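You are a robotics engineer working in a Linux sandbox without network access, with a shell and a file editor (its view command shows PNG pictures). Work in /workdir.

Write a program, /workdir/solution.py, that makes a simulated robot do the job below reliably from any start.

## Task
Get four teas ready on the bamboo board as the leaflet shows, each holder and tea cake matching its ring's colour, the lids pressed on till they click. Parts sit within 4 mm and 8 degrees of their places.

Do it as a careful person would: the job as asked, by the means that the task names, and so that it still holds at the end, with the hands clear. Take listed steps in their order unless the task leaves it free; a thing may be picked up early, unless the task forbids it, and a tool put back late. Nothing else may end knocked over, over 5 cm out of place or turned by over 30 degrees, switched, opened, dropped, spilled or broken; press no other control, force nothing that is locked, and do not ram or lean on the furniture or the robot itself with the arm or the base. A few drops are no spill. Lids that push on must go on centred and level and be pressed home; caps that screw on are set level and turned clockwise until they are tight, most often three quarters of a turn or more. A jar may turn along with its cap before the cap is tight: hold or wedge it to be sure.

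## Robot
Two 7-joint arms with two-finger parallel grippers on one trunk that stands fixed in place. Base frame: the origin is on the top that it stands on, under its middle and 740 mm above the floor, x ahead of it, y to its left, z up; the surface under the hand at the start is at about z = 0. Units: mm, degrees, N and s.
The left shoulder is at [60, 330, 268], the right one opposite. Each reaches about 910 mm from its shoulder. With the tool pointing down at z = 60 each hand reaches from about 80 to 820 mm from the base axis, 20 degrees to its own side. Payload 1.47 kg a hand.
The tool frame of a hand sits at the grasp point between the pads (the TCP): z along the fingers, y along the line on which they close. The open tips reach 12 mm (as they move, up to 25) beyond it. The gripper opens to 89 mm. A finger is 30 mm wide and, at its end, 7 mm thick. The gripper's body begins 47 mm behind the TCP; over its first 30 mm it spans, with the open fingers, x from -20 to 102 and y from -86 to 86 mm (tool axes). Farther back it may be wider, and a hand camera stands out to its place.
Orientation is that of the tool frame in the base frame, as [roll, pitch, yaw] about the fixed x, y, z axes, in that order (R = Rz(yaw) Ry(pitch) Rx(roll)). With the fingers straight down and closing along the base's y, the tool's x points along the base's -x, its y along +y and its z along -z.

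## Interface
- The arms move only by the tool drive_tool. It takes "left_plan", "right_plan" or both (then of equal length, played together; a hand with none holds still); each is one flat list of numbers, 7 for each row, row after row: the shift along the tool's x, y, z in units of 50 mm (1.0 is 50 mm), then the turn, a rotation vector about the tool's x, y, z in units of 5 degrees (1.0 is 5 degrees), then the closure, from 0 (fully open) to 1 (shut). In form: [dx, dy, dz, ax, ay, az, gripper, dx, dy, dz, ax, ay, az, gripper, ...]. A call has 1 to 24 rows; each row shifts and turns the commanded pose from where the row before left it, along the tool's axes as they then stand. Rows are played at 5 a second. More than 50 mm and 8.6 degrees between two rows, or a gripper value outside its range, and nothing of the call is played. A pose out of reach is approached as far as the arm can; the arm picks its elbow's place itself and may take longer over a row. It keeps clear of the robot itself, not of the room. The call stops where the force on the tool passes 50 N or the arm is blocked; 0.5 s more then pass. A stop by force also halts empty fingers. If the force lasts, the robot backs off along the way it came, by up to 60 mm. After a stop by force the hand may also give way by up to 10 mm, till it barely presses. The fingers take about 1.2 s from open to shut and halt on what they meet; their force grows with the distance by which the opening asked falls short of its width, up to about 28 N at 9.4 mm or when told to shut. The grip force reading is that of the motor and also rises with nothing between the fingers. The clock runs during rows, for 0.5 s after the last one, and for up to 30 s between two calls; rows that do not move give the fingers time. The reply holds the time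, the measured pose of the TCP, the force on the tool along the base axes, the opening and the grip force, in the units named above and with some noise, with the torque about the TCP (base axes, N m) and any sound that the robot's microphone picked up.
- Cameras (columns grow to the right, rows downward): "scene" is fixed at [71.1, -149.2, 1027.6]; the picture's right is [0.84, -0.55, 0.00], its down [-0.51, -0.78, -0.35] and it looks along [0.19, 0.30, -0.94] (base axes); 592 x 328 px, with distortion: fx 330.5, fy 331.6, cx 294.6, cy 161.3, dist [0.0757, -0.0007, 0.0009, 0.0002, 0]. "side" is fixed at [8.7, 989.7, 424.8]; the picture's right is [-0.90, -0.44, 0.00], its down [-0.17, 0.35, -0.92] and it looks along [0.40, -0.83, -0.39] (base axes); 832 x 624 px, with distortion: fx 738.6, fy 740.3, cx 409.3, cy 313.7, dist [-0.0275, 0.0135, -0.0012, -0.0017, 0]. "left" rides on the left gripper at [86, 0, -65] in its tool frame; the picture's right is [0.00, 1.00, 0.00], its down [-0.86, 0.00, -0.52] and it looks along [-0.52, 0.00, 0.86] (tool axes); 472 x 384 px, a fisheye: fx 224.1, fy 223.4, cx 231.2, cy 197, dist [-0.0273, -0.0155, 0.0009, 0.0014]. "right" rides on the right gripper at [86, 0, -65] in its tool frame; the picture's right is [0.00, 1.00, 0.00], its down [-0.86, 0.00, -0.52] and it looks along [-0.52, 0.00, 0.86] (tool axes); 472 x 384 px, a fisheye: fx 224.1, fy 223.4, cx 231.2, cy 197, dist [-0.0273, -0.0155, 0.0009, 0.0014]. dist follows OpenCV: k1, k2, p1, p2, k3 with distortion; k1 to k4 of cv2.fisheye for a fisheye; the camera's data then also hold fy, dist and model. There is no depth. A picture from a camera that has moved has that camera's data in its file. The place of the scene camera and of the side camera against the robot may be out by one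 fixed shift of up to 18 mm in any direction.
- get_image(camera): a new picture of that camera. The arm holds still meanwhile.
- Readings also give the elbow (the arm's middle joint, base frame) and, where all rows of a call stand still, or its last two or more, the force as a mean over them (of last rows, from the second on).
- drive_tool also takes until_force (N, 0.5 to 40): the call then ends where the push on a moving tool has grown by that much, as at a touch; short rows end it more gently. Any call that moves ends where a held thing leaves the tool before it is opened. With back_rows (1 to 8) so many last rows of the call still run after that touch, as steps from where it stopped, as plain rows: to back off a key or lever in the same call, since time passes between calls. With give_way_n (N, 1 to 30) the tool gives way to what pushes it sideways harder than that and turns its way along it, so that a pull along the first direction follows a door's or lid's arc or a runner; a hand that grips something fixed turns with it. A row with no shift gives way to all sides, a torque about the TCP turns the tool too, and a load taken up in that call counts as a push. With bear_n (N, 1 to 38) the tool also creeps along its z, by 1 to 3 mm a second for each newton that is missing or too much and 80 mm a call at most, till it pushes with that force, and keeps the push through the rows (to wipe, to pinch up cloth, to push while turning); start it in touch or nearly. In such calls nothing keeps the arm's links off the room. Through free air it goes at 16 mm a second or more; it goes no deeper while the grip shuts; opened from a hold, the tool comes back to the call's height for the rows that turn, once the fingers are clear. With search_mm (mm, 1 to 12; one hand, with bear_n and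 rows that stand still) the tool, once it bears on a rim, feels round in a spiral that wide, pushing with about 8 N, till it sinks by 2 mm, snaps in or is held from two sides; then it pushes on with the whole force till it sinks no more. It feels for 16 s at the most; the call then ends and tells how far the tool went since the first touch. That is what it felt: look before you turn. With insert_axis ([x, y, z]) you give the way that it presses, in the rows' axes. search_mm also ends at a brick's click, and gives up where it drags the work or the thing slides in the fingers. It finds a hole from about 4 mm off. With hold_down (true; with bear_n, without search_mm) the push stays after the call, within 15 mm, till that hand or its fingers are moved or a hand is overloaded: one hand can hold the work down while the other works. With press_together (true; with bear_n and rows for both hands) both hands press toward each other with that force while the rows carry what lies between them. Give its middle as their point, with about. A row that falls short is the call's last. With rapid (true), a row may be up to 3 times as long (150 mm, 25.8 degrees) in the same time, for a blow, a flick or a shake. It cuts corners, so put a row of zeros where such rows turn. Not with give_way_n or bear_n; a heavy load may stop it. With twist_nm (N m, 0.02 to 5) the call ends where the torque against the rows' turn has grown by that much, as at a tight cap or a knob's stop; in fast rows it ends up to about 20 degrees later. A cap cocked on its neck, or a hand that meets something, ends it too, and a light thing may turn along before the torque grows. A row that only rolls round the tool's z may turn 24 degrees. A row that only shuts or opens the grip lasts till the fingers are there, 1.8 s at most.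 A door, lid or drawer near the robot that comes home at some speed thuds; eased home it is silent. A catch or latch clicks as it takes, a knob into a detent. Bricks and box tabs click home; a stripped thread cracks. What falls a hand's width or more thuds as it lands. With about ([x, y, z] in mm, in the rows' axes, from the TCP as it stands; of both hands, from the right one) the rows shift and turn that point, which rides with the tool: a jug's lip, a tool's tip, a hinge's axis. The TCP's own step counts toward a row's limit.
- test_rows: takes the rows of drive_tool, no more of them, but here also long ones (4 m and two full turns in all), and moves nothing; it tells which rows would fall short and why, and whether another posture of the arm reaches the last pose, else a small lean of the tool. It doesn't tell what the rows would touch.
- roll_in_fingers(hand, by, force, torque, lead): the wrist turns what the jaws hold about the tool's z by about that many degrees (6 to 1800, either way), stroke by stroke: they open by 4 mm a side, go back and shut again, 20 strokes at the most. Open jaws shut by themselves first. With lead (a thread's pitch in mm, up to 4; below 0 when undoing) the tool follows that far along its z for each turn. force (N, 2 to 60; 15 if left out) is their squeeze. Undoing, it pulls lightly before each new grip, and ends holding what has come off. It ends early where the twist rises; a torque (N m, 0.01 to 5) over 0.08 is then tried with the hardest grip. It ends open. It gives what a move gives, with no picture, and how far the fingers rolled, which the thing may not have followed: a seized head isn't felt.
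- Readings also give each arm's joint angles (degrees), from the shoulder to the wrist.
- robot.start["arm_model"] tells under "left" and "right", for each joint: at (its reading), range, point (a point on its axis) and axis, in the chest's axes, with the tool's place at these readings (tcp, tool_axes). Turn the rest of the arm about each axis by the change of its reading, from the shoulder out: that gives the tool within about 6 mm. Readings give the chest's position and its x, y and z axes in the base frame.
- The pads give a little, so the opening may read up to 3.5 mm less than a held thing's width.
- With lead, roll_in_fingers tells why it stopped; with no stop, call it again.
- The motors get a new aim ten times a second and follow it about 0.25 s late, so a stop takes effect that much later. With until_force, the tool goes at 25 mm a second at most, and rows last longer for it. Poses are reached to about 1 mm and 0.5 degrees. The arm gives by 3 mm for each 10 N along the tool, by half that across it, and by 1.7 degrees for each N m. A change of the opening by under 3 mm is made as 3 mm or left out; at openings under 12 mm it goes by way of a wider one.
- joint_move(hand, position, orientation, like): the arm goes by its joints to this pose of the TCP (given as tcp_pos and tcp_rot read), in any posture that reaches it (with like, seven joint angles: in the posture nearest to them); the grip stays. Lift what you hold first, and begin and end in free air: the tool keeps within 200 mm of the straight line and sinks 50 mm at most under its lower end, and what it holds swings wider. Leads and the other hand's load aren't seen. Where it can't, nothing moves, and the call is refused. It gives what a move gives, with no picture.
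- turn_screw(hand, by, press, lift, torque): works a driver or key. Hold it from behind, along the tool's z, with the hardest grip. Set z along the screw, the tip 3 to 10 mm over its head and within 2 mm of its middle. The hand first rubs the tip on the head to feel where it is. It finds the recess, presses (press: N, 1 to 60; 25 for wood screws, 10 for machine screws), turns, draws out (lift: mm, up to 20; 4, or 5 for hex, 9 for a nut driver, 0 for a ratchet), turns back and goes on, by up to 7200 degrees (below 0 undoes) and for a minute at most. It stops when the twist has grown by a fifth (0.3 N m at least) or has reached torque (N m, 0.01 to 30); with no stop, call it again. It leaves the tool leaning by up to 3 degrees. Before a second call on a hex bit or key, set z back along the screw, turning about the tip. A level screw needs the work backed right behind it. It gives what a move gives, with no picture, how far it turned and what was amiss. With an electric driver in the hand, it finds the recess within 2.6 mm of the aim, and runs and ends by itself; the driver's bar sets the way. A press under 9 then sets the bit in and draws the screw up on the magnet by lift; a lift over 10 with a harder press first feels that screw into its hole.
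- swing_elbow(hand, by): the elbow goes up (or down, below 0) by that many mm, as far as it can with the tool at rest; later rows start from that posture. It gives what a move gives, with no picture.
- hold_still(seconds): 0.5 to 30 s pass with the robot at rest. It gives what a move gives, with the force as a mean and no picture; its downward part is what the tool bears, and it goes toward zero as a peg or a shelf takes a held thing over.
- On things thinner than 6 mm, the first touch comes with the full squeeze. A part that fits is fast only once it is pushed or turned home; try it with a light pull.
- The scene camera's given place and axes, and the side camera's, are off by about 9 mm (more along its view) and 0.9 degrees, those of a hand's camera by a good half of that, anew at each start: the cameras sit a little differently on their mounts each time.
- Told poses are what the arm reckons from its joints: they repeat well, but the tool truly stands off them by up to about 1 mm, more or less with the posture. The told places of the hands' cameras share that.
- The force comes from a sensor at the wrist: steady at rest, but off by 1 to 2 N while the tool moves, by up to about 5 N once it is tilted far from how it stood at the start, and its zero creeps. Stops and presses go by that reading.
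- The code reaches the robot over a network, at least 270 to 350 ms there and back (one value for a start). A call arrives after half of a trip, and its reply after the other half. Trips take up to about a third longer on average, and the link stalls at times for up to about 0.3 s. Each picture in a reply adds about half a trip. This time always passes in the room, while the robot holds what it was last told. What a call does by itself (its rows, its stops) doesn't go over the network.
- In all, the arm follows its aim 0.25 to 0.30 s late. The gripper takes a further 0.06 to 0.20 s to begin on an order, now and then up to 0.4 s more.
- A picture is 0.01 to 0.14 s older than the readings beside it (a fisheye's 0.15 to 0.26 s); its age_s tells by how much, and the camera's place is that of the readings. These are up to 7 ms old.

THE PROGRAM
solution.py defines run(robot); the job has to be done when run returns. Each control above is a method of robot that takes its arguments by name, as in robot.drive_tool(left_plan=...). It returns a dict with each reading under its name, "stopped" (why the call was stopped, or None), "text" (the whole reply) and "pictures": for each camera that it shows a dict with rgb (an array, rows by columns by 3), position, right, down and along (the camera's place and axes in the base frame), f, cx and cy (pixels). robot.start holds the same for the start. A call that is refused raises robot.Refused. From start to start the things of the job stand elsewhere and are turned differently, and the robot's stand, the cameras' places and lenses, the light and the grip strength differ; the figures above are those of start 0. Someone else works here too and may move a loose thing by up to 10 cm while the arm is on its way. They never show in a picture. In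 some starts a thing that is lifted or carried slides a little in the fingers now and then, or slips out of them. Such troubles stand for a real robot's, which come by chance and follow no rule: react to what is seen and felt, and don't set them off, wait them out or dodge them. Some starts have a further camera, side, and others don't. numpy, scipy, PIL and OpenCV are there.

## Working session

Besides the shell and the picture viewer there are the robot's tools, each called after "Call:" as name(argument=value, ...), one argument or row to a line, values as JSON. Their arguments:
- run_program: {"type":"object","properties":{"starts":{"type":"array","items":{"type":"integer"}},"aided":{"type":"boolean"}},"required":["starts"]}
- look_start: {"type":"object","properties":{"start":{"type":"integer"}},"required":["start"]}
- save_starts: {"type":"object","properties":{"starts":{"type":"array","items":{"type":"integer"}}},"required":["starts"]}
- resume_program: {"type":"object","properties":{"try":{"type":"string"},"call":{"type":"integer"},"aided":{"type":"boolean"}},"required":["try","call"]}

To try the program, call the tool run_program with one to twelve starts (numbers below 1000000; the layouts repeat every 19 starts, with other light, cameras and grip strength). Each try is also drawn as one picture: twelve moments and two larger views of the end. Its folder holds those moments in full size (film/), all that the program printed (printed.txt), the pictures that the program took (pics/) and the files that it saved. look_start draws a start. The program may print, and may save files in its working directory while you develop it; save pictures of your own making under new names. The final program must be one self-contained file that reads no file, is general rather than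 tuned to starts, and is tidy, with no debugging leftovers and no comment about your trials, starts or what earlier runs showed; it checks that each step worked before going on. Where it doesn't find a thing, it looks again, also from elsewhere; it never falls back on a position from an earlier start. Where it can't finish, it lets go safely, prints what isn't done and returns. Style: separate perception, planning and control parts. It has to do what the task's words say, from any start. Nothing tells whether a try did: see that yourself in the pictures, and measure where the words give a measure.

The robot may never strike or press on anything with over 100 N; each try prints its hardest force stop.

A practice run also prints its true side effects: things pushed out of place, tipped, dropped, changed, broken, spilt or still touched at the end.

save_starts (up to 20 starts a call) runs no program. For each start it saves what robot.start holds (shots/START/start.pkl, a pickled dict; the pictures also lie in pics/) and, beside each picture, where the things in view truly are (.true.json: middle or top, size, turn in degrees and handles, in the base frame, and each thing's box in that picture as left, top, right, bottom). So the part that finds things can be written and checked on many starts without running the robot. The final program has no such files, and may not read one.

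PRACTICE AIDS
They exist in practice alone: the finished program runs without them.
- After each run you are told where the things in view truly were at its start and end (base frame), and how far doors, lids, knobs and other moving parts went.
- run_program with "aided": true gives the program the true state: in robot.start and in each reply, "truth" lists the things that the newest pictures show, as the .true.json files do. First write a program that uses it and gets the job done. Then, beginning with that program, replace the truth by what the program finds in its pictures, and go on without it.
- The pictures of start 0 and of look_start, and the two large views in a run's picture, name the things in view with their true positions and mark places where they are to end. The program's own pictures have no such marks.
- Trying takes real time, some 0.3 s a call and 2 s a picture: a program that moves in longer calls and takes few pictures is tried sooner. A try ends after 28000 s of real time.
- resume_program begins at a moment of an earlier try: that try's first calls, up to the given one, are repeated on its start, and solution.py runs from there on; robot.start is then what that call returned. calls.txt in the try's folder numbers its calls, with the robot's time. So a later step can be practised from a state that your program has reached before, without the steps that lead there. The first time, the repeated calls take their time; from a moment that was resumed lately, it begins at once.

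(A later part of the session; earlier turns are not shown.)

Call:
run_program(
  starts=[28,29,30,32,33,34,36,38,39,40,44,45],
  aided=true,
)

```text
start 28: the program ran to its end; ended at 1197 s after 651 calls; force stops 0; side effects: none; picture: runs/025_start28/film.png
truly, at the start (base frame, mm): bamboo cup board middle [284.0, 36.0, 9.0], turned -90.0 degrees; blue cup holder middle [173.0, 367.0, 25.0], turned 120.0 degrees; white guest cup middle [428.0, 419.0, 41.0], turned -129.0 degrees; blue tea cake middle [373.0, -258.0, 14.0], turned 1.0 degrees; green cup holder middle [172.0, 240.0, 25.0], turned -114.0 degrees; white guest cup middle [432.0, 269.0, 41.0], turned -49.0 degrees; green tea cake middle [293.0, -260.0, 14.0], turned 1.0 degrees; yellow cup holder middle [222.0, -182.0, 25.0], turned 76.0 degrees; white guest cup middle [443.0, -181.0, 41.0], turned -129.0 degrees; yellow tea cake middle [278.0, 340.0, 14.0], turned 1.0 degrees; red cup holder middle [226.0, -341.0, 25.0], turned -74.0 degrees; white guest cup middle [447.0, -331.0, 41.0], turned -49.0 degrees; red tea cake middle [358.0, 342.0, 14.0], turned 1.0 degrees; white cup lid middle [316.0, 429.0, 13.0], turned 1.0 degrees; white cup lid middle [320.0, 253.0, 13.0], turned 1.0 degrees; white cup lid middle [331.0, -171.0, 13.0], turned 1.0 degrees
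truly, at the end (base frame, mm): bamboo cup board middle [284.0, 36.0, 9.0], turned -90.0 degrees; blue cup holder middle [230.0, -31.0, 29.0], turned -90.0 degrees; white guest cup middle [231.0, 93.0, 49.0], turned 164.0 degrees; blue tea cake middle [230.0, -20.0, 28.0], turned 54.0 degrees; green cup holder middle [335.0, 79.0, 29.0], turned -91.0 degrees; white guest cup middle [336.0, 91.0, 49.0], turned -87.0 degrees; green tea cake middle [336.0, 91.0, 28.0], turned 39.0 degrees; yellow cup holder middle [334.0, -33.0, 29.0], turned -91.0 degrees; white guest cup middle [336.0, -21.0, 49.0], turned -109.0 degrees; yellow tea cake middle [335.0, -20.0, 28.0], turned -54.0 degrees; red cup holder middle [231.0, 81.0, 29.0], turned -91.0 degrees; white guest cup middle [231.0, -20.0, 49.0], turned 21.0 degrees; red tea cake middle [230.0, 93.0, 28.0], turned -54.0 degrees; white cup lid middle [231.0, 93.0, 91.0], turned -69.0 degrees; white cup lid middle [336.0, 91.0, 91.0], turned -108.0 degrees; white cup lid middle [336.0, -21.0, 91.0], turned 102.0 degrees
Setback: no hand can take the blue holder.
Setback: the yellow holder is not where it was.
All four teas are ready.
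VERDICT holder 1.3/-1 2.1/-1 1.3/-1 2.2/0 | cup 1.0 1.0 1.4 1.0 | cake 1.0 1.0 2.2 2.0 | lid 1.0 1.0 1.4 --

start 29: the program ran to its end; ended at 1158 s after 614 calls; force stops 0; side effects: none; picture: runs/025_start29/film.png
truly, at the start (base frame, mm): bamboo cup board middle [282.0, 48.0, 9.0], turned -89.0 degrees; blue cup holder middle [215.0, 404.0, 25.0], turned 57.0 degrees; white guest cup middle [449.0, 421.0, 41.0], turned -130.0 degrees; blue tea cake middle [373.0, -253.0, 14.0], turned 0.0 degrees; green cup holder middle [216.0, 288.0, 25.0], turned 28.0 degrees; white guest cup middle [448.0, 271.0, 41.0], turned -50.0 degrees; green tea cake middle [293.0, -253.0, 14.0], turned 0.0 degrees; yellow cup holder middle [224.0, -173.0, 25.0], turned 75.0 degrees; white guest cup middle [445.0, -179.0, 41.0], turned -130.0 degrees; yellow tea cake middle [296.0, 347.0, 14.0], turned 0.0 degrees; red cup holder middle [223.0, -332.0, 25.0], turned -75.0 degrees; white guest cup middle [444.0, -329.0, 41.0], turned -50.0 degrees; red tea cake middle [376.0, 347.0, 14.0], turned 0.0 degrees; white cup lid middle [337.0, 435.0, 13.0], turned 0.0 degrees; white cup lid middle [336.0, 259.0, 13.0], turned 0.0 degrees; white cup lid middle [333.0, -165.0, 13.0], turned 0.0 degrees
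truly, at the end (base frame, mm): bamboo cup board middle [282.0, 48.0, 9.0], turned -89.0 degrees; blue cup holder middle [231.0, -22.0, 29.0], turned -89.0 degrees; white guest cup middle [228.0, 103.0, 49.0], turned 161.0 degrees; blue tea cake middle [230.0, -11.0, 28.0], turned 51.0 degrees; green cup holder middle [333.0, 95.0, 29.0], turned -84.0 degrees; white guest cup middle [333.0, 106.0, 49.0], turned -81.0 degrees; green tea cake middle [333.0, 105.0, 28.0], turned 30.0 degrees; yellow cup holder middle [336.0, -20.0, 29.0], turned -90.0 degrees; white guest cup middle [336.0, -9.0, 49.0], turned -109.0 degrees; yellow tea cake middle [336.0, -10.0, 28.0], turned -49.0 degrees; red cup holder middle [229.0, 92.0, 29.0], turned -90.0 degrees; white guest cup middle [231.0, -10.0, 49.0], turned 17.0 degrees; red tea cake middle [227.0, 103.0, 28.0], turned -49.0 degrees; white cup lid middle [228.0, 103.0, 91.0], turned -71.0 degrees; white cup lid middle [333.0, 106.0, 91.0], turned -121.0 degrees; white cup lid middle [336.0, -9.0, 91.0], turned 100.0 degrees
All four teas are ready.
VERDICT holder 2.4/5 1.4/-1 0.9/-1 1.1/0 | cup 1.1 2.2 1.0 1.1 | cake 0.1 3.1 2.0 2.3 | lid 1.1 2.2 1.0 --

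start 30: the program ran to its end; ended at 1312 s after 704 calls; force stops 0; side effects: none; picture: runs/025_start30/film.png
truly, at the start (base frame, mm): bamboo cup board middle [295.0, 90.0, 9.0], turned -90.0 degrees; blue cup holder middle [212.0, 483.0, 25.0], turned 0.0 degrees; white guest cup middle [438.0, 471.0, 41.0], turned -130.0 degrees; blue tea cake middle [372.0, -205.0, 14.0], turned 0.0 degrees; green cup holder middle [192.0, 293.0, 25.0], turned -137.0 degrees; white guest cup middle [439.0, 321.0, 41.0], turned -50.0 degrees; green tea cake middle [292.0, -206.0, 14.0], turned 1.0 degrees; yellow cup holder middle [222.0, -127.0, 25.0], turned 75.0 degrees; white guest cup middle [443.0, -129.0, 41.0], turned -130.0 degrees; yellow tea cake middle [287.0, 394.0, 14.0], turned 0.0 degrees; red cup holder middle [224.0, -286.0, 25.0], turned -75.0 degrees; white guest cup middle [444.0, -279.0, 41.0], turned -50.0 degrees; red tea cake middle [367.0, 395.0, 14.0], turned 0.0 degrees; white cup lid middle [326.0, 483.0, 13.0], turned 0.0 degrees; white cup lid middle [327.0, 307.0, 13.0], turned 0.0 degrees; white cup lid middle [331.0, -117.0, 13.0], turned 0.0 degrees
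truly, at the end (base frame, mm): bamboo cup board middle [295.0, 90.0, 9.0], turned -90.0 degrees; blue cup holder middle [242.0, 21.0, 29.0], turned -91.0 degrees; white guest cup middle [242.0, 147.0, 49.0], turned 161.0 degrees; blue tea cake middle [243.0, 33.0, 28.0], turned 37.0 degrees; green cup holder middle [345.0, 135.0, 29.0], turned -90.0 degrees; white guest cup middle [347.0, 147.0, 49.0], turned -82.0 degrees; green tea cake middle [348.0, 145.0, 28.0], turned 37.0 degrees; yellow cup holder middle [346.0, 22.0, 29.0], turned -90.0 degrees; white guest cup middle [348.0, 34.0, 49.0], turned -104.0 degrees; yellow tea cake middle [346.0, 34.0, 28.0], turned -74.0 degrees; red cup holder middle [241.0, 133.0, 29.0], turned -90.0 degrees; white guest cup middle [243.0, 33.0, 49.0], turned 9.0 degrees; red tea cake middle [241.0, 146.0, 28.0], turned -59.0 degrees; white cup lid middle [242.0, 147.0, 91.0], turned -79.0 degrees; white cup lid middle [347.0, 147.0, 91.0], turned -120.0 degrees; white cup lid middle [348.0, 34.0, 91.0], turned 87.0 degrees
Setback: the left arm stopped: stopped in row 18 (left hand): the held thing left the tool; the commanded pose is now the measured one.
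Setback: something is in the way of the red holder.
Setback: something is in the way of the red holder.
Setback: something is in the way of the red holder.
All four teas are ready.
VERDICT holder 2.2/0 1.0/0 2.2/0 1.3/-1 | cup 1.0 1.0 1.4 1.0 | cake 1.4 1.0 2.0 1.0 | lid 1.0 1.0 1.4 --

start 32: the program ran to its end; ended at 1135 s after 610 calls; force stops 0; side effects: none; picture: runs/025_start32/film.png
truly, at the start (base frame, mm): bamboo cup board middle [280.0, 37.0, 9.0], turned -92.0 degrees; blue cup holder middle [191.0, 417.0, 25.0], turned 8.0 degrees; white guest cup middle [433.0, 419.0, 41.0], turned -129.0 degrees; blue tea cake middle [374.0, -257.0, 14.0], turned 1.0 degrees; green cup holder middle [215.0, 273.0, 25.0], turned -101.0 degrees; white guest cup middle [436.0, 269.0, 41.0], turned -49.0 degrees; green tea cake middle [294.0, -259.0, 14.0], turned 1.0 degrees; yellow cup holder middle [224.0, -181.0, 25.0], turned 76.0 degrees; white guest cup middle [445.0, -181.0, 41.0], turned -129.0 degrees; yellow tea cake middle [282.0, 341.0, 14.0], turned 1.0 degrees; red cup holder middle [227.0, -340.0, 25.0], turned -74.0 degrees; white guest cup middle [448.0, -331.0, 41.0], turned -49.0 degrees; red tea cake middle [362.0, 343.0, 14.0], turned 1.0 degrees; white cup lid middle [320.0, 430.0, 13.0], turned 1.0 degrees; white cup lid middle [324.0, 254.0, 13.0], turned 1.0 degrees; white cup lid middle [332.0, -170.0, 13.0], turned 1.0 degrees
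truly, at the end (base frame, mm): bamboo cup board middle [280.0, 37.0, 9.0], turned -92.0 degrees; blue cup holder middle [225.0, -30.0, 29.0], turned -92.0 degrees; white guest cup middle [228.0, 95.0, 49.0], turned 160.0 degrees; blue tea cake middle [226.0, -20.0, 28.0], turned 55.0 degrees; green cup holder middle [332.0, 80.0, 29.0], turned -94.0 degrees; white guest cup middle [333.0, 91.0, 49.0], turned -90.0 degrees; green tea cake middle [334.0, 91.0, 28.0], turned 37.0 degrees; yellow cup holder middle [331.0, -34.0, 29.0], turned -93.0 degrees; white guest cup middle [331.0, -21.0, 49.0], turned -111.0 degrees; yellow tea cake middle [330.0, -21.0, 28.0], turned -55.0 degrees; red cup holder middle [228.0, 84.0, 29.0], turned -93.0 degrees; white guest cup middle [226.0, -19.0, 49.0], turned 25.0 degrees; red tea cake middle [228.0, 95.0, 28.0], turned -55.0 degrees; white cup lid middle [228.0, 95.0, 91.0], turned -69.0 degrees; white cup lid middle [333.0, 91.0, 91.0], turned -109.0 degrees; white cup lid middle [331.0, -21.0, 91.0], turned 101.0 degrees
All four teas are ready.
VERDICT holder 1.4/-2 2.0/-1 1.8/-1 1.1/0 | cup 0.9 1.0 2.0 1.9 | cake 0.2 0.2 2.0 2.8 | lid 0.9 1.0 2.0 --

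start 33: the program ran to its end; ended at 1145 s after 615 calls; force stops 0; side effects: none; picture: runs/025_start33/film.png
truly, at the start (base frame, mm): bamboo cup board middle [295.0, 40.0, 9.0], turned -90.0 degrees; blue cup holder middle [231.0, 412.0, 25.0], turned 75.0 degrees; white guest cup middle [452.0, 407.0, 41.0], turned -130.0 degrees; blue tea cake middle [378.0, -268.0, 14.0], turned 0.0 degrees; green cup holder middle [236.0, 220.0, 25.0], turned -5.0 degrees; white guest cup middle [451.0, 257.0, 41.0], turned -50.0 degrees; green tea cake middle [298.0, -268.0, 14.0], turned 0.0 degrees; yellow cup holder middle [230.0, -188.0, 25.0], turned 75.0 degrees; white guest cup middle [451.0, -193.0, 41.0], turned -130.0 degrees; yellow tea cake middle [299.0, 332.0, 14.0], turned 0.0 degrees; red cup holder middle [229.0, -347.0, 25.0], turned -75.0 degrees; white guest cup middle [450.0, -343.0, 41.0], turned -50.0 degrees; red tea cake middle [379.0, 332.0, 14.0], turned 0.0 degrees; white cup lid middle [340.0, 420.0, 13.0], turned 0.0 degrees; white cup lid middle [339.0, 244.0, 13.0], turned 0.0 degrees; white cup lid middle [339.0, -180.0, 13.0], turned 0.0 degrees
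truly, at the end (base frame, mm): bamboo cup board middle [295.0, 40.0, 9.0], turned -90.0 degrees; blue cup holder middle [242.0, -29.0, 29.0], turned -89.0 degrees; white guest cup middle [242.0, 97.0, 49.0], turned 162.0 degrees; blue tea cake middle [243.0, -17.0, 28.0], turned 52.0 degrees; green cup holder middle [345.0, 83.0, 29.0], turned -91.0 degrees; white guest cup middle [347.0, 96.0, 49.0], turned -69.0 degrees; green tea cake middle [348.0, 96.0, 28.0], turned 54.0 degrees; yellow cup holder middle [346.0, -29.0, 29.0], turned -90.0 degrees; white guest cup middle [347.0, -17.0, 49.0], turned -101.0 degrees; yellow tea cake middle [346.0, -17.0, 28.0], turned -49.0 degrees; red cup holder middle [243.0, 86.0, 29.0], turned -90.0 degrees; white guest cup middle [243.0, -18.0, 49.0], turned 9.0 degrees; red tea cake middle [241.0, 96.0, 28.0], turned -51.0 degrees; white cup lid middle [242.0, 97.0, 91.0], turned -70.0 degrees; white cup lid middle [347.0, 96.0, 91.0], turned -110.0 degrees; white cup lid middle [347.0, -17.0, 91.0], turned 101.0 degrees
Setback: the green holder is not where it was.
All four teas are ready.
VERDICT holder 2.1/-1 1.4/0 2.0/0 1.6/1 | cup 0.0 1.0 1.4 2.0 | cake 1.0 1.4 2.0 1.0 | lid 0.0 1.0 1.4 --

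start 34: the program ran to its end; ended at 1392 s after 731 calls; force stops 0; side effects: none; picture: runs/025_start34/film.png
truly, at the start (base frame, mm): bamboo cup board middle [295.0, 40.0, 9.0], turned -90.0 degrees; blue cup holder middle [229.0, 290.0, 25.0], turned -1.0 degrees; white guest cup middle [452.0, 415.0, 41.0], turned -130.0 degrees; blue tea cake middle [380.0, -260.0, 14.0], turned 0.0 degrees; green cup holder middle [124.0, 159.0, 21.0], turned 170.0 degrees; white guest cup middle [452.0, 265.0, 41.0], turned -50.0 degrees; green tea cake middle [300.0, -260.0, 14.0], turned 0.0 degrees; yellow cup holder middle [231.0, -180.0, 25.0], turned 75.0 degrees; white guest cup middle [452.0, -185.0, 41.0], turned -130.0 degrees; yellow tea cake middle [300.0, 340.0, 14.0], turned 0.0 degrees; red cup holder middle [231.0, -340.0, 25.0], turned -75.0 degrees; white guest cup middle [452.0, -335.0, 41.0], turned -50.0 degrees; red tea cake middle [380.0, 340.0, 14.0], turned 0.0 degrees; white cup lid middle [340.0, 428.0, 13.0], turned 0.0 degrees; white cup lid middle [340.0, 252.0, 13.0], turned 0.0 degrees; white cup lid middle [340.0, -172.0, 13.0], turned 0.0 degrees
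truly, at the end (base frame, mm): bamboo cup board middle [295.0, 40.0, 9.0], turned -90.0 degrees; blue cup holder middle [242.0, -28.0, 29.0], turned -90.0 degrees; white guest cup middle [243.0, 97.0, 49.0], turned 163.0 degrees; blue tea cake middle [241.0, -17.0, 28.0], turned 52.0 degrees; green cup holder middle [347.0, 84.0, 29.0], turned -91.0 degrees; white guest cup middle [347.0, 96.0, 49.0], turned -78.0 degrees; green tea cake middle [348.0, 96.0, 28.0], turned 30.0 degrees; yellow cup holder middle [346.0, -27.0, 29.0], turned -91.0 degrees; white guest cup middle [347.0, -15.0, 49.0], turned -100.0 degrees; yellow tea cake middle [346.0, -14.0, 28.0], turned -50.0 degrees; red cup holder middle [242.0, 85.0, 29.0], turned -89.0 degrees; white guest cup middle [242.0, -17.0, 49.0], turned 11.0 degrees; red tea cake middle [242.0, 97.0, 28.0], turned -49.0 degrees; white cup lid middle [243.0, 97.0, 91.0], turned -100.0 degrees; white cup lid middle [347.0, 96.0, 91.0], turned -110.0 degrees; white cup lid middle [347.0, -15.0, 91.0], turned 100.0 degrees
Setback: the lid does not click.
Setback: the lid does not click.
Setback: the lid does not click.
Setback: the lid does not click.
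All four teas are ready.
VERDICT holder 0.2/-1 1.3/-1 1.6/1 1.0/0 | cup 0.0 1.0 1.0 1.4 | cake 1.0 2.2 1.4 2.2 | lid 0.0 1.0 1.0 --

start 36: the program ran to its end; ended at 1076 s after 563 calls; force stops 0; side effects: none; picture: runs/025_start36/film.png
truly, at the start (base frame, mm): bamboo cup board middle [270.0, -18.0, 9.0], turned -92.0 degrees; blue cup holder middle [195.0, 339.0, 25.0], turned 93.0 degrees; white guest cup middle [452.0, 365.0, 41.0], turned -130.0 degrees; blue tea cake middle [380.0, -310.0, 14.0], turned 0.0 degrees; green cup holder middle [195.0, 208.0, 25.0], turned 142.0 degrees; white guest cup middle [452.0, 215.0, 41.0], turned -50.0 degrees; green tea cake middle [300.0, -310.0, 14.0], turned 0.0 degrees; yellow cup holder middle [231.0, -230.0, 25.0], turned 75.0 degrees; white guest cup middle [452.0, -235.0, 41.0], turned -130.0 degrees; yellow tea cake middle [300.0, 290.0, 14.0], turned 0.0 degrees; red cup holder middle [231.0, -390.0, 25.0], turned -75.0 degrees; white guest cup middle [452.0, -385.0, 41.0], turned -50.0 degrees; red tea cake middle [380.0, 290.0, 14.0], turned 0.0 degrees; white cup lid middle [340.0, 378.0, 13.0], turned 0.0 degrees; white cup lid middle [340.0, 202.0, 13.0], turned 0.0 degrees; white cup lid middle [340.0, -222.0, 13.0], turned 0.0 degrees
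truly, at the end (base frame, mm): bamboo cup board middle [270.0, -18.0, 9.0], turned -92.0 degrees; blue cup holder middle [216.0, -84.0, 29.0], turned -91.0 degrees; white guest cup middle [220.0, 41.0, 49.0], turned 162.0 degrees; blue tea cake middle [217.0, -71.0, 28.0], turned 60.0 degrees; green cup holder middle [323.0, 25.0, 29.0], turned -91.0 degrees; white guest cup middle [323.0, 37.0, 49.0], turned -100.0 degrees; green tea cake middle [323.0, 37.0, 28.0], turned 50.0 degrees; yellow cup holder middle [320.0, -88.0, 29.0], turned -91.0 degrees; white guest cup middle [320.0, -77.0, 49.0], turned -103.0 degrees; yellow tea cake middle [319.0, -76.0, 28.0], turned -53.0 degrees; red cup holder middle [220.0, 29.0, 29.0], turned -92.0 degrees; white guest cup middle [217.0, -72.0, 49.0], turned 10.0 degrees; red tea cake middle [219.0, 42.0, 28.0], turned -68.0 degrees; white cup lid middle [220.0, 41.0, 91.0], turned -60.0 degrees; white cup lid middle [323.0, 37.0, 91.0], turned -110.0 degrees; white cup lid middle [320.0, -77.0, 91.0], turned 110.0 degrees
All four teas are ready.
VERDICT holder 1.1/1 0.3/1 1.3/0 0.2/1 | cup 1.3 1.2 1.2 0.9 | cake 1.3 1.0 2.4 1.5 | lid 1.3 1.2 1.2 --

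start 38: the program ran to its end; ended at 1133 s after 606 calls; force stops 0; side effects: none; picture: runs/025_start38/film.png
truly, at the start (base frame, mm): bamboo cup board middle [259.0, 141.0, 9.0], turned -89.0 degrees; blue cup holder middle [143.0, 529.0, 21.0], turned 36.0 degrees; white guest cup middle [452.0, 515.0, 41.0], turned -130.0 degrees; blue tea cake middle [380.0, -160.0, 14.0], turned 0.0 degrees; green cup holder middle [187.0, 348.0, 25.0], turned -149.0 degrees; white guest cup middle [452.0, 365.0, 41.0], turned -50.0 degrees; green tea cake middle [300.0, -160.0, 14.0], turned 0.0 degrees; yellow cup holder middle [231.0, -80.0, 25.0], turned 75.0 degrees; white guest cup middle [452.0, -85.0, 41.0], turned -130.0 degrees; yellow tea cake middle [300.0, 440.0, 14.0], turned 0.0 degrees; red cup holder middle [231.0, -240.0, 25.0], turned -75.0 degrees; white guest cup middle [452.0, -235.0, 41.0], turned -50.0 degrees; red tea cake middle [380.0, 440.0, 14.0], turned 0.0 degrees; white cup lid middle [340.0, 528.0, 13.0], turned 0.0 degrees; white cup lid middle [340.0, 352.0, 13.0], turned 0.0 degrees; white cup lid middle [340.0, -72.0, 13.0], turned 0.0 degrees
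truly, at the end (base frame, mm): bamboo cup board middle [259.0, 140.0, 9.0], turned -89.0 degrees; blue cup holder middle [207.0, 70.0, 29.0], turned -90.0 degrees; white guest cup middle [207.0, 198.0, 49.0], turned -174.0 degrees; blue tea cake middle [208.0, 86.0, 28.0], turned 44.0 degrees; green cup holder middle [310.0, 186.0, 29.0], turned -89.0 degrees; white guest cup middle [311.0, 197.0, 49.0], turned -82.0 degrees; green tea cake middle [311.0, 197.0, 28.0], turned 20.0 degrees; yellow cup holder middle [310.0, 72.0, 29.0], turned -91.0 degrees; white guest cup middle [311.0, 85.0, 49.0], turned -111.0 degrees; yellow tea cake middle [311.0, 84.0, 28.0], turned -71.0 degrees; red cup holder middle [205.0, 185.0, 29.0], turned -89.0 degrees; white guest cup middle [208.0, 83.0, 49.0], turned -5.0 degrees; red tea cake middle [207.0, 197.0, 28.0], turned -140.0 degrees; white cup lid middle [207.0, 198.0, 91.0], turned -150.0 degrees; white cup lid middle [311.0, 197.0, 91.0], turned -120.0 degrees; white cup lid middle [311.0, 85.0, 91.0], turned 90.0 degrees
Setback: the right arm fell short.
Setback: the white lid does not go in.
All four teas are ready.
VERDICT holder 1.1/0 2.0/-2 2.3/0 1.5/-1 | cup 1.0 1.0 3.1 0.1 | cake 1.0 1.3 2.1 2.9 | lid 1.0 1.0 3.1 --

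start 39: the program ran to its end; ended at 1099 s after 572 calls; force stops 0; side effects: none; picture: runs/025_start39/film.png
truly, at the start (base frame, mm): bamboo cup board middle [272.0, 39.0, 9.0], turned -94.0 degrees; blue cup holder middle [196.0, 397.0, 25.0], turned 121.0 degrees; white guest cup middle [452.0, 415.0, 41.0], turned -130.0 degrees; blue tea cake middle [380.0, -260.0, 14.0], turned 0.0 degrees; green cup holder middle [231.0, 260.0, 25.0], turned -75.0 degrees; white guest cup middle [452.0, 265.0, 41.0], turned -50.0 degrees; green tea cake middle [300.0, -260.0, 14.0], turned 0.0 degrees; yellow cup holder middle [231.0, -180.0, 25.0], turned 75.0 degrees; white guest cup middle [452.0, -185.0, 41.0], turned -130.0 degrees; yellow tea cake middle [300.0, 340.0, 14.0], turned 0.0 degrees; red cup holder middle [231.0, -340.0, 25.0], turned -75.0 degrees; white guest cup middle [452.0, -335.0, 41.0], turned -50.0 degrees; red tea cake middle [380.0, 340.0, 14.0], turned 0.0 degrees; white cup lid middle [340.0, 428.0, 13.0], turned 0.0 degrees; white cup lid middle [340.0, 252.0, 13.0], turned 0.0 degrees; white cup lid middle [340.0, -172.0, 13.0], turned 0.0 degrees
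truly, at the end (base frame, mm): bamboo cup board middle [272.0, 39.0, 9.0], turned -94.0 degrees; blue cup holder middle [215.0, -26.0, 29.0], turned -91.0 degrees; white guest cup middle [223.0, 99.0, 49.0], turned 163.0 degrees; blue tea cake middle [213.0, -14.0, 28.0], turned 52.0 degrees; green cup holder middle [326.0, 80.0, 29.0], turned -96.0 degrees; white guest cup middle [328.0, 91.0, 49.0], turned -88.0 degrees; green tea cake middle [328.0, 90.0, 28.0], turned 57.0 degrees; yellow cup holder middle [318.0, -34.0, 29.0], turned -95.0 degrees; white guest cup middle [318.0, -22.0, 49.0], turned -101.0 degrees; yellow tea cake middle [318.0, -22.0, 28.0], turned -48.0 degrees; red cup holder middle [224.0, 88.0, 29.0], turned -95.0 degrees; white guest cup middle [215.0, -14.0, 49.0], turned 19.0 degrees; red tea cake middle [222.0, 99.0, 28.0], turned -51.0 degrees; white cup lid middle [223.0, 99.0, 91.0], turned -70.0 degrees; white cup lid middle [328.0, 91.0, 91.0], turned -110.0 degrees; white cup lid middle [318.0, -22.0, 91.0], turned 101.0 degrees
Setback: the green cake is not where it was.
All four teas are ready.
VERDICT holder 0.9/-2 1.8/-1 1.8/-1 1.3/3 | cup 0.3 2.5 1.2 1.4 | cake 1.3 2.5 2.1 3.3 | lid 0.3 2.5 1.2 --

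start 40: the program ran to its end; ended at 1125 s after 568 calls; force stops 0; side effects: none; picture: runs/025_start40/film.png
truly, at the start (base frame, mm): bamboo cup board middle [295.0, 40.0, 9.0], turned -90.0 degrees; blue cup holder middle [107.0, 144.0, 21.0], turned 136.0 degrees; white guest cup middle [452.0, 415.0, 41.0], turned -130.0 degrees; blue tea cake middle [380.0, -260.0, 14.0], turned 0.0 degrees; green cup holder middle [224.0, 365.0, 25.0], turned 97.0 degrees; white guest cup middle [452.0, 265.0, 41.0], turned -50.0 degrees; green tea cake middle [300.0, -260.0, 14.0], turned 0.0 degrees; yellow cup holder middle [231.0, -180.0, 25.0], turned 75.0 degrees; white guest cup middle [452.0, -185.0, 41.0], turned -130.0 degrees; yellow tea cake middle [300.0, 340.0, 14.0], turned 0.0 degrees; red cup holder middle [231.0, -340.0, 25.0], turned -75.0 degrees; white guest cup middle [452.0, -335.0, 41.0], turned -50.0 degrees; red tea cake middle [380.0, 340.0, 14.0], turned 0.0 degrees; white cup lid middle [340.0, 428.0, 13.0], turned 0.0 degrees; white cup lid middle [340.0, 252.0, 13.0], turned 0.0 degrees; white cup lid middle [340.0, -172.0, 13.0], turned 0.0 degrees
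truly, at the end (base frame, mm): bamboo cup board middle [295.0, 40.0, 9.0], turned -90.0 degrees; blue cup holder middle [243.0, -29.0, 29.0], turned -91.0 degrees; white guest cup middle [243.0, 96.0, 49.0], turned 157.0 degrees; blue tea cake middle [242.0, -16.0, 28.0], turned 54.0 degrees; green cup holder middle [347.0, 84.0, 29.0], turned -88.0 degrees; white guest cup middle [346.0, 96.0, 49.0], turned -77.0 degrees; green tea cake middle [347.0, 95.0, 28.0], turned 27.0 degrees; yellow cup holder middle [346.0, -28.0, 29.0], turned -91.0 degrees; white guest cup middle [347.0, -16.0, 49.0], turned -102.0 degrees; yellow tea cake middle [346.0, -16.0, 28.0], turned -51.0 degrees; red cup holder middle [242.0, 85.0, 29.0], turned -88.0 degrees; white guest cup middle [243.0, -15.0, 49.0], turned 11.0 degrees; red tea cake middle [242.0, 96.0, 28.0], turned -55.0 degrees; white cup lid middle [243.0, 96.0, 91.0], turned -71.0 degrees; white cup lid middle [346.0, 96.0, 91.0], turned -110.0 degrees; white cup lid middle [347.0, -16.0, 91.0], turned 101.0 degrees
All four teas are ready.
VERDICT holder 0.4/2 0.8/-1 1.7/2 1.0/-1 | cup 1.0 0.0 0.0 1.0 | cake 1.0 1.0 1.0 1.0 | lid 1.0 0.0 0.0 --

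start 44: the program ran to its end; ended at 1092 s after 578 calls; force stops 0; side effects: none; picture: runs/025_start44/film.png
truly, at the start (base frame, mm): bamboo cup board middle [278.0, 49.0, 9.0], turned -90.0 degrees; blue cup holder middle [218.0, 429.0, 25.0], turned 30.0 degrees; white guest cup middle [452.0, 415.0, 41.0], turned -130.0 degrees; blue tea cake middle [380.0, -260.0, 14.0], turned 0.0 degrees; green cup holder middle [206.0, 251.0, 25.0], turned 107.0 degrees; white guest cup middle [452.0, 265.0, 41.0], turned -50.0 degrees; green tea cake middle [300.0, -260.0, 14.0], turned 0.0 degrees; yellow cup holder middle [231.0, -180.0, 25.0], turned 75.0 degrees; white guest cup middle [452.0, -185.0, 41.0], turned -130.0 degrees; yellow tea cake middle [300.0, 340.0, 14.0], turned 0.0 degrees; red cup holder middle [231.0, -340.0, 25.0], turned -75.0 degrees; white guest cup middle [452.0, -335.0, 41.0], turned -50.0 degrees; red tea cake middle [380.0, 340.0, 14.0], turned 0.0 degrees; white cup lid middle [340.0, 428.0, 13.0], turned 0.0 degrees; white cup lid middle [340.0, 252.0, 13.0], turned 0.0 degrees; white cup lid middle [340.0, -172.0, 13.0], turned 0.0 degrees
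truly, at the end (base frame, mm): bamboo cup board middle [278.0, 49.0, 9.0], turned -90.0 degrees; blue cup holder middle [225.0, -20.0, 29.0], turned -90.0 degrees; white guest cup middle [225.0, 104.0, 49.0], turned 163.0 degrees; blue tea cake middle [226.0, -9.0, 28.0], turned 52.0 degrees; green cup holder middle [328.0, 94.0, 29.0], turned -91.0 degrees; white guest cup middle [330.0, 107.0, 49.0], turned -79.0 degrees; green tea cake middle [330.0, 107.0, 28.0], turned 30.0 degrees; yellow cup holder middle [329.0, -18.0, 29.0], turned -90.0 degrees; white guest cup middle [331.0, -6.0, 49.0], turned -101.0 degrees; yellow tea cake middle [331.0, -7.0, 28.0], turned -51.0 degrees; red cup holder middle [226.0, 93.0, 29.0], turned -88.0 degrees; white guest cup middle [226.0, -9.0, 49.0], turned 19.0 degrees; red tea cake middle [223.0, 105.0, 28.0], turned -54.0 degrees; white cup lid middle [225.0, 104.0, 91.0], turned -70.0 degrees; white cup lid middle [330.0, 107.0, 91.0], turned -110.0 degrees; white cup lid middle [331.0, -6.0, 91.0], turned 100.0 degrees
All four teas are ready.
VERDICT holder 2.0/-1 1.4/0 0.4/2 1.4/0 | cup 2.0 1.4 1.4 2.0 | cake 2.0 1.0 3.0 2.0 | lid 2.0 1.4 1.4 --

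start 45: the program ran to its end; ended at 1144 s after 588 calls; force stops 0; side effects: none; picture: runs/025_start45/film.png
truly, at the start (base frame, mm): bamboo cup board middle [289.0, 46.0, 9.0], turned -93.0 degrees; blue cup holder middle [231.0, 420.0, 25.0], turned 75.0 degrees; white guest cup middle [452.0, 415.0, 41.0], turned -130.0 degrees; blue tea cake middle [380.0, -260.0, 14.0], turned 0.0 degrees; green cup holder middle [102.0, 207.0, 21.0], turned -7.0 degrees; white guest cup middle [452.0, 265.0, 41.0], turned -50.0 degrees; green tea cake middle [300.0, -260.0, 14.0], turned 0.0 degrees; yellow cup holder middle [231.0, -180.0, 25.0], turned 75.0 degrees; white guest cup middle [452.0, -185.0, 41.0], turned -130.0 degrees; yellow tea cake middle [300.0, 340.0, 14.0], turned 0.0 degrees; red cup holder middle [231.0, -340.0, 25.0], turned -75.0 degrees; white guest cup middle [452.0, -335.0, 41.0], turned -50.0 degrees; red tea cake middle [380.0, 340.0, 14.0], turned 0.0 degrees; white cup lid middle [340.0, 428.0, 13.0], turned 0.0 degrees; white cup lid middle [340.0, 252.0, 13.0], turned 0.0 degrees; white cup lid middle [340.0, -172.0, 13.0], turned 0.0 degrees
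truly, at the end (base frame, mm): bamboo cup board middle [289.0, 46.0, 9.0], turned -93.0 degrees; blue cup holder middle [233.0, -19.0, 29.0], turned -92.0 degrees; white guest cup middle [238.0, 105.0, 49.0], turned 161.0 degrees; blue tea cake middle [232.0, -8.0, 28.0], turned 51.0 degrees; green cup holder middle [342.0, 88.0, 29.0], turned -89.0 degrees; white guest cup middle [343.0, 99.0, 49.0], turned -77.0 degrees; green tea cake middle [342.0, 100.0, 28.0], turned 34.0 degrees; yellow cup holder middle [336.0, -26.0, 29.0], turned -94.0 degrees; white guest cup middle [338.0, -14.0, 49.0], turned -102.0 degrees; yellow tea cake middle [337.0, -13.0, 28.0], turned -50.0 degrees; red cup holder middle [238.0, 93.0, 29.0], turned -92.0 degrees; white guest cup middle [233.0, -8.0, 49.0], turned 23.0 degrees; red tea cake middle [238.0, 104.0, 28.0], turned -50.0 degrees; white cup lid middle [238.0, 105.0, 91.0], turned -70.0 degrees; white cup lid middle [343.0, 99.0, 91.0], turned -110.0 degrees; white cup lid middle [338.0, -14.0, 91.0], turned 100.0 degrees
All four teas are ready.
VERDICT holder 2.2/4 1.8/-1 1.6/1 0.7/1 | cup 0.9 1.4 2.0 1.4 | cake 2.0 1.1 2.1 2.3 | lid 0.9 1.4 2.0 --
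```

```bash
cd /workdir; f=runs/025_start30/log.txt; n=$(grep -n "left the tool" $f | head -1 | cut -d: -f1); sed -n "$((n-12)),$((n+125))p" $f | grep -v -E "^ +(pic|board True|loose white|loose .* cake)" | cut -c1-175
```

```text
    close blue holder [199.5 481.7   4. ] turn 0 tilt 0.0 match 0.95 err [-0.5 -1.3 -0. ] tilt 0 dturn 0.5
      drive left 7 {'until_force': 4} [199.4, 481.2, 47.6] F [0.1, -0.2, 0.3] gap 78.1 0.2 t 170.1  
      drive left 3  [199.5, 481.3, 47.7] F [0.1, -0.3, 0.3] gap 78.1 0.1 t 171.6  
    close blue holder [199.4 482.    4. ] turn 0 tilt 0.0 match 0.92 err [-0.6 -1.  -0. ] tilt 0 dturn 0.4
      drive left 3  [199.4, 481.4, 48.3] F [0.6, -0.3, 3.2] gap 59.6 16.1 t 174.9  
      drive left 5  [199.0, 481.0, 62.0] F [0.1, -0.2, 0.0] gap 59.6 15.6 t 176.7  
      drive left 7  [199.3, 481.1, 149.2] F [0.2, -0.1, -0.2] gap 59.6 15.7 t 179.0  
    hold [ 0.1  0.  43.7] blue holder [199.5 481.1 105.5] turn 1 tilt 0.1 match 0.82 err [-0.5 -0.7  0.5] tilt 0 dturn -0.0
carry t=179.0
      drive left 20  [242.0, 33.2, 151.9] F [0.0, -0.1, 0.7] gap 53.6 0.1 t 183.8 stopped in row 18 (left hand): the held thing left the tool; the commanded pose is now the me
      SLID blue cup holder [-64.4 -30.1  89.9] tilt 0 at [250.0, 91.0, 39.0] t 183.8
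   SETBACK in carry the left arm stopped: stopped in row 18 (left hand): the held thing left the tool; the commanded pose is now the measured one
recover t=183.8
      drive left 3  [242.0, 33.4, 151.8] F [0.0, -0.1, 0.4] gap 53.6 0.0 t 185.2  
  look_in_seats blue holder t=185.2
    seen_in_place holder blue t=185.2
      drive left 4  [242.1, 33.4, 149.6] F [0.0, -0.1, 0.3] gap 53.6 0.0 t 189.6  
    refit False blue holder [242.9  34.1   8. ] turn -90 tilt 0.0 match 0.82
    refit False blue holder [242.6  34.    8. ] turn -90 tilt 0.0 match 0.82
approach holder t=194.0
    loose yellow holder [ 219.3 -138.1    4. ] turn 76 tilt 0.0 match 0.96 err [ 0.4  0.5 -0. ] tilt 0 dturn 1.3
    loose red holder [ 220.5 -274.8    4. ] turn -75 tilt 0.0 match 0.73 err [-0.4 -0.4 -0. ] tilt 0 dturn -0.1
    loose yellow holder [ 219.4 -137.9    4. ] turn 77 tilt 0.0 match 0.97 err [ 0.5  0.7 -0. ] tilt 0 dturn 1.6
    loose red holder [ 220.9 -274.7    4. ] turn -75 tilt 0.0 match 0.65 err [-0.  -0.3 -0. ] tilt 0 dturn -0.4
    loose blue holder [247.5 102.9  18. ] turn -80 tilt 0.0 match 0.96 err [-0.2  0.1  0. ] tilt 0 dturn -1.4
    plan right yellow holder [ 219.4 -137.9    4. ] turn 77 tilt 0.0 match 0.97 err [ 0.5  0.7 -0. ] tilt 0 dturn 1.6 yellow turn -70 lean 0 -> 123
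take t=235.2
  descend t=235.2
      drive right 15 {'until_force': 4} [219.4, -137.5, 79.5] F [0.1, -0.1, 0.3] gap 78.1 0.1 t 242.5  
      drive right 3  [219.9, -137.8, 80.0] F [0.2, 0.0, 0.3] gap 78.1 0.0 t 244.1  
    close yellow holder [ 219.2 -137.5    4. ] turn 75 tilt 0.0 match 0.90 err [ 0.3  1.1 -0. ] tilt 0 dturn 0.4
      drive right 7 {'until_force': 4} [219.9, -137.4, 48.9] F [0.3, 0.1, 0.5] gap 78.1 0.0 t 247.0  
      drive right 3  [219.8, -137.4, 49.0] F [0.3, 0.1, 0.3] gap 78.1 0.1 t 248.5  
    close yellow holder [ 219.1 -137.3    4. ] turn 75 tilt 0.0 match 0.86 err [ 0.2  1.3 -0. ] tilt 0 dturn -0.2
      drive right 3  [219.6, -137.5, 49.1] F [0.2, 0.0, 1.3] gap 58.8 14.2 t 251.3  
      drive right 5  [219.5, -137.6, 63.9] F [0.2, 0.1, -0.1] gap 58.8 14.0 t 253.2  
      drive right 7  [219.3, -137.0, 151.2] F [0.4, 0.0, -0.1] gap 58.8 13.7 t 255.5  
    hold [-0.5 -0.  45. ] yellow holder [ 219.1 -136.7  106.2] turn 76 tilt 0.0 match 0.78 err [0.  0.9 0.2] tilt 0 dturn 0.5
carry t=255.5
      drive right 24  [328.7, 10.6, 151.3] F [0.2, -0.2, 0.1] gap 58.8 13.7 t 263.2  
      drive right 7  [346.4, 34.6, 151.4] F [0.1, -0.4, 0.1] gap 58.8 13.5 t 265.5  
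    hold [-0.5 -0.  45. ] yellow holder [346.7  34.3 106.4] turn -90 tilt 0.1 match 0.59 err [ 0.5 -0.7  0.4] tilt 0 dturn 1.2
      drive right 4  [347.2, 34.8, 151.9] F [0.3, 0.0, 0.1] gap 58.8 13.7 t 268.1  
      drive right 16 {'until_force': 4} [347.2, 34.8, 73.0] F [0.4, 0.0, 0.2] gap 58.8 13.7 t 272.2  
      drive right 3  [347.2, 34.7, 73.2] F [0.4, 0.1, 0.2] gap 58.8 14.1 t 273.6  
      drive right 4  [347.4, 34.9, 72.0] F [0.4, -0.1, 0.3] gap 58.8 13.6 t 275.2  
    hold [-0.5 -0.  45. ] yellow holder [347.7  34.6  27. ] turn -91 tilt 0.1 match 0.77 err [ 0.5 -0.4 -0. ] tilt 0 dturn 0.4
set_down t=275.2
      drive right 5 {'until_force': 4} [347.4, 35.3, 57.7] F [0.4, 0.1, 0.1] gap 58.8 13.9 t 277.7  
      drive right 7 {'until_force': 3} [347.3, 35.1, 53.1] F [0.4, 0.2, 0.7] gap 58.8 13.8 t 279.9 stopped in row 6 (right hand): the force on the tool changed by as much as w
      drive right 3  [347.3, 35.1, 53.1] F [0.4, 0.0, 0.4] gap 78.1 0.1 t 281.7  
  seen_in_place holder yellow t=283.9
    refit True yellow holder [347.2  35.5   8. ] turn -91 tilt 0.0 match 0.97 err [ 0.2 -0.5 -0. ] tilt 0 dturn -0.6
    placed yellow holder [347.2  35.5   8. ] turn -91 tilt 0.0 match 0.97 err [ 0.2 -0.5 -0. ] tilt 0 dturn -0.6 off ring [-0.1  1.4]
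correct holder yellow t=286.4
approach holder t=286.4
      test right hand would fall short: row 11, 12 (row 11: joint 1 at its end (1 is at the shoulder); short by 22.0 mm and 2.0 degrees; another posture of the arm reaches the
    plan right red holder [ 220.3 -274.2    4. ] turn -75 tilt 0.0 match 0.95 err [-0.6  0.2 -0. ] tilt 0 dturn -0.4 red turn 100 lean 10 -> 85
take t=292.1
  descend t=292.1
      drive right 14 {'until_force': 4} [221.2, -274.7, 80.5] F [0.3, 0.1, 0.4] gap 78.1 0.1 t 298.0  
      drive right 3  [221.2, -274.7, 80.7] F [0.4, 0.1, 0.4] gap 78.1 0.1 t 299.4  
      drive right 4  [219.9, -273.1, 82.1] F [0.4, 0.1, 0.3] gap 78.1 0.1 t 301.1  
    close red holder [ 220.5 -274.9    4. ] turn -75 tilt 0.0 match 0.95 err [-0.4 -0.5 -0. ] tilt 0 dturn 0.2
      drive right 7 {'until_force': 4} [220.6, -273.8, 50.5] F [0.4, 0.3, 0.6] gap 78.1 0.0 t 304.1  
      drive right 3  [220.6, -273.8, 50.6] F [0.4, 0.3, 0.6] gap 78.1 0.0 t 305.5  
    close red holder [ 220.5 -275.2    4. ] turn -74 tilt 0.0 match 0.75 err [-0.4 -0.8  0. ] tilt 0 dturn 0.6
      drive right 3  [220.5, -273.4, 51.3] F [0.3, 0.3, 1.1] gap 59.6 15.8 t 308.9  
      drive right 5  [220.6, -273.9, 65.3] F [0.4, 0.2, 0.0] gap 59.6 15.8 t 310.7  
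      drive right 7  [220.3, -273.9, 150.3] F [0.3, 0.2, 0.2] gap 59.6 15.7 t 312.9  
    hold [ 6.8 -0.  46.1] red holder [ 220.7 -275.1  103.7] turn -74 tilt 0.1 match 0.70 err [-0.  -0.7  0.7] tilt 0 dturn -0.4
carry t=312.9
      drive right 20  [243.9, 146.8, 150.4] F [0.3, -0.1, 0.1] gap 59.6 15.9 t 320.0  
    hold [ 6.8 -0.  46.1] red holder [244.1 145.7 103.8] turn -91 tilt 0.4 match 0.61 err [ 0.  -0.4  0.8] tilt 0 dturn -0.8
      drive right 4  [243.7, 146.9, 150.3] F [0.2, 0.1, 0.3] gap 59.6 16.1 t 322.5  
      drive right 16 {'until_force': 4} [243.5, 146.9, 106.2] F [0.7, 0.5, 0.5] gap 59.6 15.2 t 325.6 stopped in row 11 (right hand): the force on the tool changed by as much 
      SLID red cup holder [-1.4  0.3 -0.8] tilt 3 at [244.0, 133.0, 81.0] t 325.6
   SETBACK in carry something is in the way of the red holder
recover t=325.6
      drive right 3  [243.1, 146.8, 106.5] F [0.4, 0.4, 0.2] gap 59.6 15.0 t 327.1  
      drive right 5  [243.8, 146.6, 121.6] F [0.3, 0.2, 0.2] gap 59.6 15.1 t 328.9  
      drive right 5  [243.6, 146.7, 150.1] F [0.5, 0.2, 0.0] gap 59.6 15.4 t 330.7  
carry t=330.7
      drive right 4  [243.6, 146.7, 150.1] F [0.5, 0.2, 0.0] gap 59.6 15.5 t 332.4  
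    hold [ 4.4 -0.3 46.9] red holder [243.4 142.9 103.2] turn -90 tilt 2.4 match 0.57 err [-0.4 -1.2 -0.9] tilt 3 dturn -0.8
```

```bash
cd /workdir && f=runs/025_start34/log.txt; n=$(grep -n "SETBACK in press_home" $f | head -1 | cut -d: -f1); sed -n "$((n-42)),$((n+3))p" $f | grep -v -E "^ +(pic|board True|loose)" | cut -c1-165; echo ...; grep -n -E "SETBACK|plan .*lid|put_back|snap" $f | tail -32 | cut -c1-170
```

```text
  descend t=936.2
      drive left 19 {'until_force': 4} [340.1, 429.0, 55.7] F [0.5, -0.5, 0.4] gap 62.3 0.0 t 943.0  
      drive left 3  [340.3, 429.1, 56.1] F [0.6, -0.2, 0.5] gap 62.3 0.1 t 944.4  
    close white lid [340.6 428.1   4. ] turn 0 tilt 0.0 match 0.94 err [0.6 0.1 0.2] tilt 0
      drive left 5 {'until_force': 4} [340.4, 428.3, 33.7] F [0.6, -0.3, 0.7] gap 62.3 0.0 t 946.9  
      drive left 3  [340.4, 428.3, 33.8] F [0.5, -0.3, 0.5] gap 62.3 0.1 t 948.3  
    close white lid [340.9 428.1   4. ] turn 0 tilt 0.0 match 0.92 err [0.9 0.1 0.2] tilt 0
      drive left 3  [340.4, 428.3, 33.9] F [0.4, -0.1, 0.7] gap 52.6 15.7 t 951.4  
      drive left 5  [340.4, 428.2, 48.8] F [0.7, -0.1, 0.4] gap 52.6 16.3 t 953.2  
      drive left 8  [340.0, 428.2, 150.2] F [0.6, -0.1, 0.1] gap 52.6 15.9 t 955.7  
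    hold [ 2.4 -1.1 31.2] white lid [342.  429.9 119. ] turn -0 tilt 8.2 match 0.66 err [ 0.7  1.5 -0.8] tilt 0
carry t=955.7
      drive left 15  [194.8, 153.4, 149.6] F [0.6, 0.3, 0.2] gap 52.6 16.0 t 960.2  
      SLID white cup lid [ 0.2 -0.3  0. ] tilt 8 at [193.0, 156.0, 129.0] t 960.2
    hold [ 2.4 -1.1 31.2] white lid [194.3 155.5 118.4] turn -70 tilt 0.2 match 0.58 err [ 1.3 -0.5 -1.4] tilt 8
    refit True white cup [242.8  98.3  12. ] turn -70 tilt 0.0 match 0.70 err [-0.2  0.3 -0.1] tilt 0
      drive left 6  [243.6, 95.9, 149.6] F [0.7, -0.1, 0.4] gap 52.6 16.2 t 963.0  
      drive left 5 {'until_force': 4} [243.2, 96.3, 125.7] F [0.5, -0.3, 0.6] gap 52.6 16.0 t 964.8  
      drive left 3  [243.2, 96.3, 125.6] F [0.7, -0.1, 0.2] gap 52.6 15.7 t 966.3  
    hold [ 2.4 -1.1 31.2] white lid [242.7  98.4  94.4] turn -70 tilt 0.2 match 0.66 err [ 1.7 -0.6 -1.4] tilt 8
set_down t=966.3
      drive left 3 {'until_force': 4} [243.1, 94.9, 117.9] F [1.1, -0.2, 2.5] gap 52.6 15.4 t 968.3  
      SLID white cup lid [-0.7 -0.1 -0.6] tilt 5 at [241.0, 98.0, 98.0] t 968.3
      drive left 7 {'until_force': 3} [244.3, 95.1, 117.2] F [0.5, -0.8, 2.7] gap 52.6 15.7 t 970.0 stopped in row 4 (left hand): the force on the tool changed by as
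  press_home t=970.0
      drive left 4  [244.3, 94.9, 116.5] F [1.2, -0.2, 4.5] gap 52.6 15.9 t 971.7  
      drive left 4  [244.7, 94.0, 116.3] F [1.9, 0.1, 8.2] gap 52.6 15.6 t 973.4  
      drive left 4  [245.2, 94.4, 116.0] F [1.6, -0.7, 10.0] gap 52.6 15.7 t 975.0  
      SLID white cup lid [0.2 0.4 1. ] tilt 2 at [243.0, 97.0, 95.0] t 975.0
      drive left 4  [244.9, 94.4, 115.5] F [2.0, -0.3, 14.0] gap 52.6 15.6 t 976.7  
      drive left 4  [245.0, 94.1, 115.2] F [2.2, 0.3, 18.3] gap 52.6 16.1 t 978.3  
      drive left 4  [244.8, 94.3, 115.1] F [1.7, 0.8, 22.9] gap 52.6 16.2 t 980.0  
      drive left 4  [244.8, 94.2, 115.0] F [1.2, 1.0, 25.1] gap 52.6 16.4 t 981.6  
      drive left 4  [245.2, 94.3, 115.1] F [0.6, 1.4, 29.4] gap 52.6 16.4 t 983.2  
      drive left 4  [244.8, 94.3, 114.9] F [0.6, 1.7, 33.4] gap 52.6 15.8 t 984.9  
      drive left 4  [243.9, 95.1, 116.2] F [0.8, -0.7, 3.3] gap 52.6 16.2 t 986.6  
   SETBACK in press_home the lid does not click
   SETBACK in set_down the lid does not click
recover t=986.6
      drive left 3  [244.0, 95.1, 116.3] F [1.0, -0.7, 3.4] gap 52.6 16.1 t 988.1  
...
538:    plan right white lid [ 340.2 -172.     4. ] turn 0 tilt 0.0 match 1.00 err [0.2 0.  0.2] tilt 0 yellow turn 30 lean 0 -> 130
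575:      drive right 4  [348.8, -14.7, 110.7] F [-0.4, 0.2, 13.9] gap 51.8 16.3 t 766.4  snap
585:    plan right white lid [ 340.3 -347.6    4. ] turn 0 tilt 0.0 match 1.00 blue turn 0 lean 0 -> 50
625:      drive right 4  [244.2, -10.5, 111.3] F [-0.3, 0.4, 16.5] gap 52.6 16.0 t 826.1  snap
655:    plan left white lid [340.3 252.3   4. ] turn 0 tilt 0.0 match 1.00 err [0.3 0.3 0.2] tilt 0 green turn -20 lean 0 -> -130
702:      drive left 4  [345.9, 92.8, 111.0] F [-0.2, 0.0, 17.7] gap 52.6 16.6 t 921.1  snap
712:    plan left white lid [340.5 428.5   4. ] turn 0 tilt 0.0 match 1.00 err [0.5 0.5 0.2] tilt 0 red turn 20 lean 0 -> -50
757:   SETBACK in press_home the lid does not click
758:   SETBACK in set_down the lid does not click
792:   SETBACK in press_home the lid does not click
793:   SETBACK in set_down the lid does not click
829:   SETBACK in press_home the lid does not click
830:   SETBACK in set_down the lid does not click
839:  put_back t=1076.3
868:    plan left white lid [340.9 428.1   4. ] turn 0 tilt 0.0 match 0.92 err [1.9 0.1 0.2] tilt 0 red turn -10 lean 0 -> -50
914:   SETBACK in press_home the lid does not click
915:   SETBACK in set_down the lid does not click
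924:  put_back t=1204.1
952:    plan left white lid [339.6 427.8   4. ] turn 0 tilt 0.0 match 0.83 err [ 0.6 -0.2  0.2] tilt 0 red turn 50 lean 0 -> -50
990:      drive left 4  [240.1, 98.5, 111.2] F [1.2, -0.3, 14.7] gap 52.6 16.1 t 1311.1  snap
```

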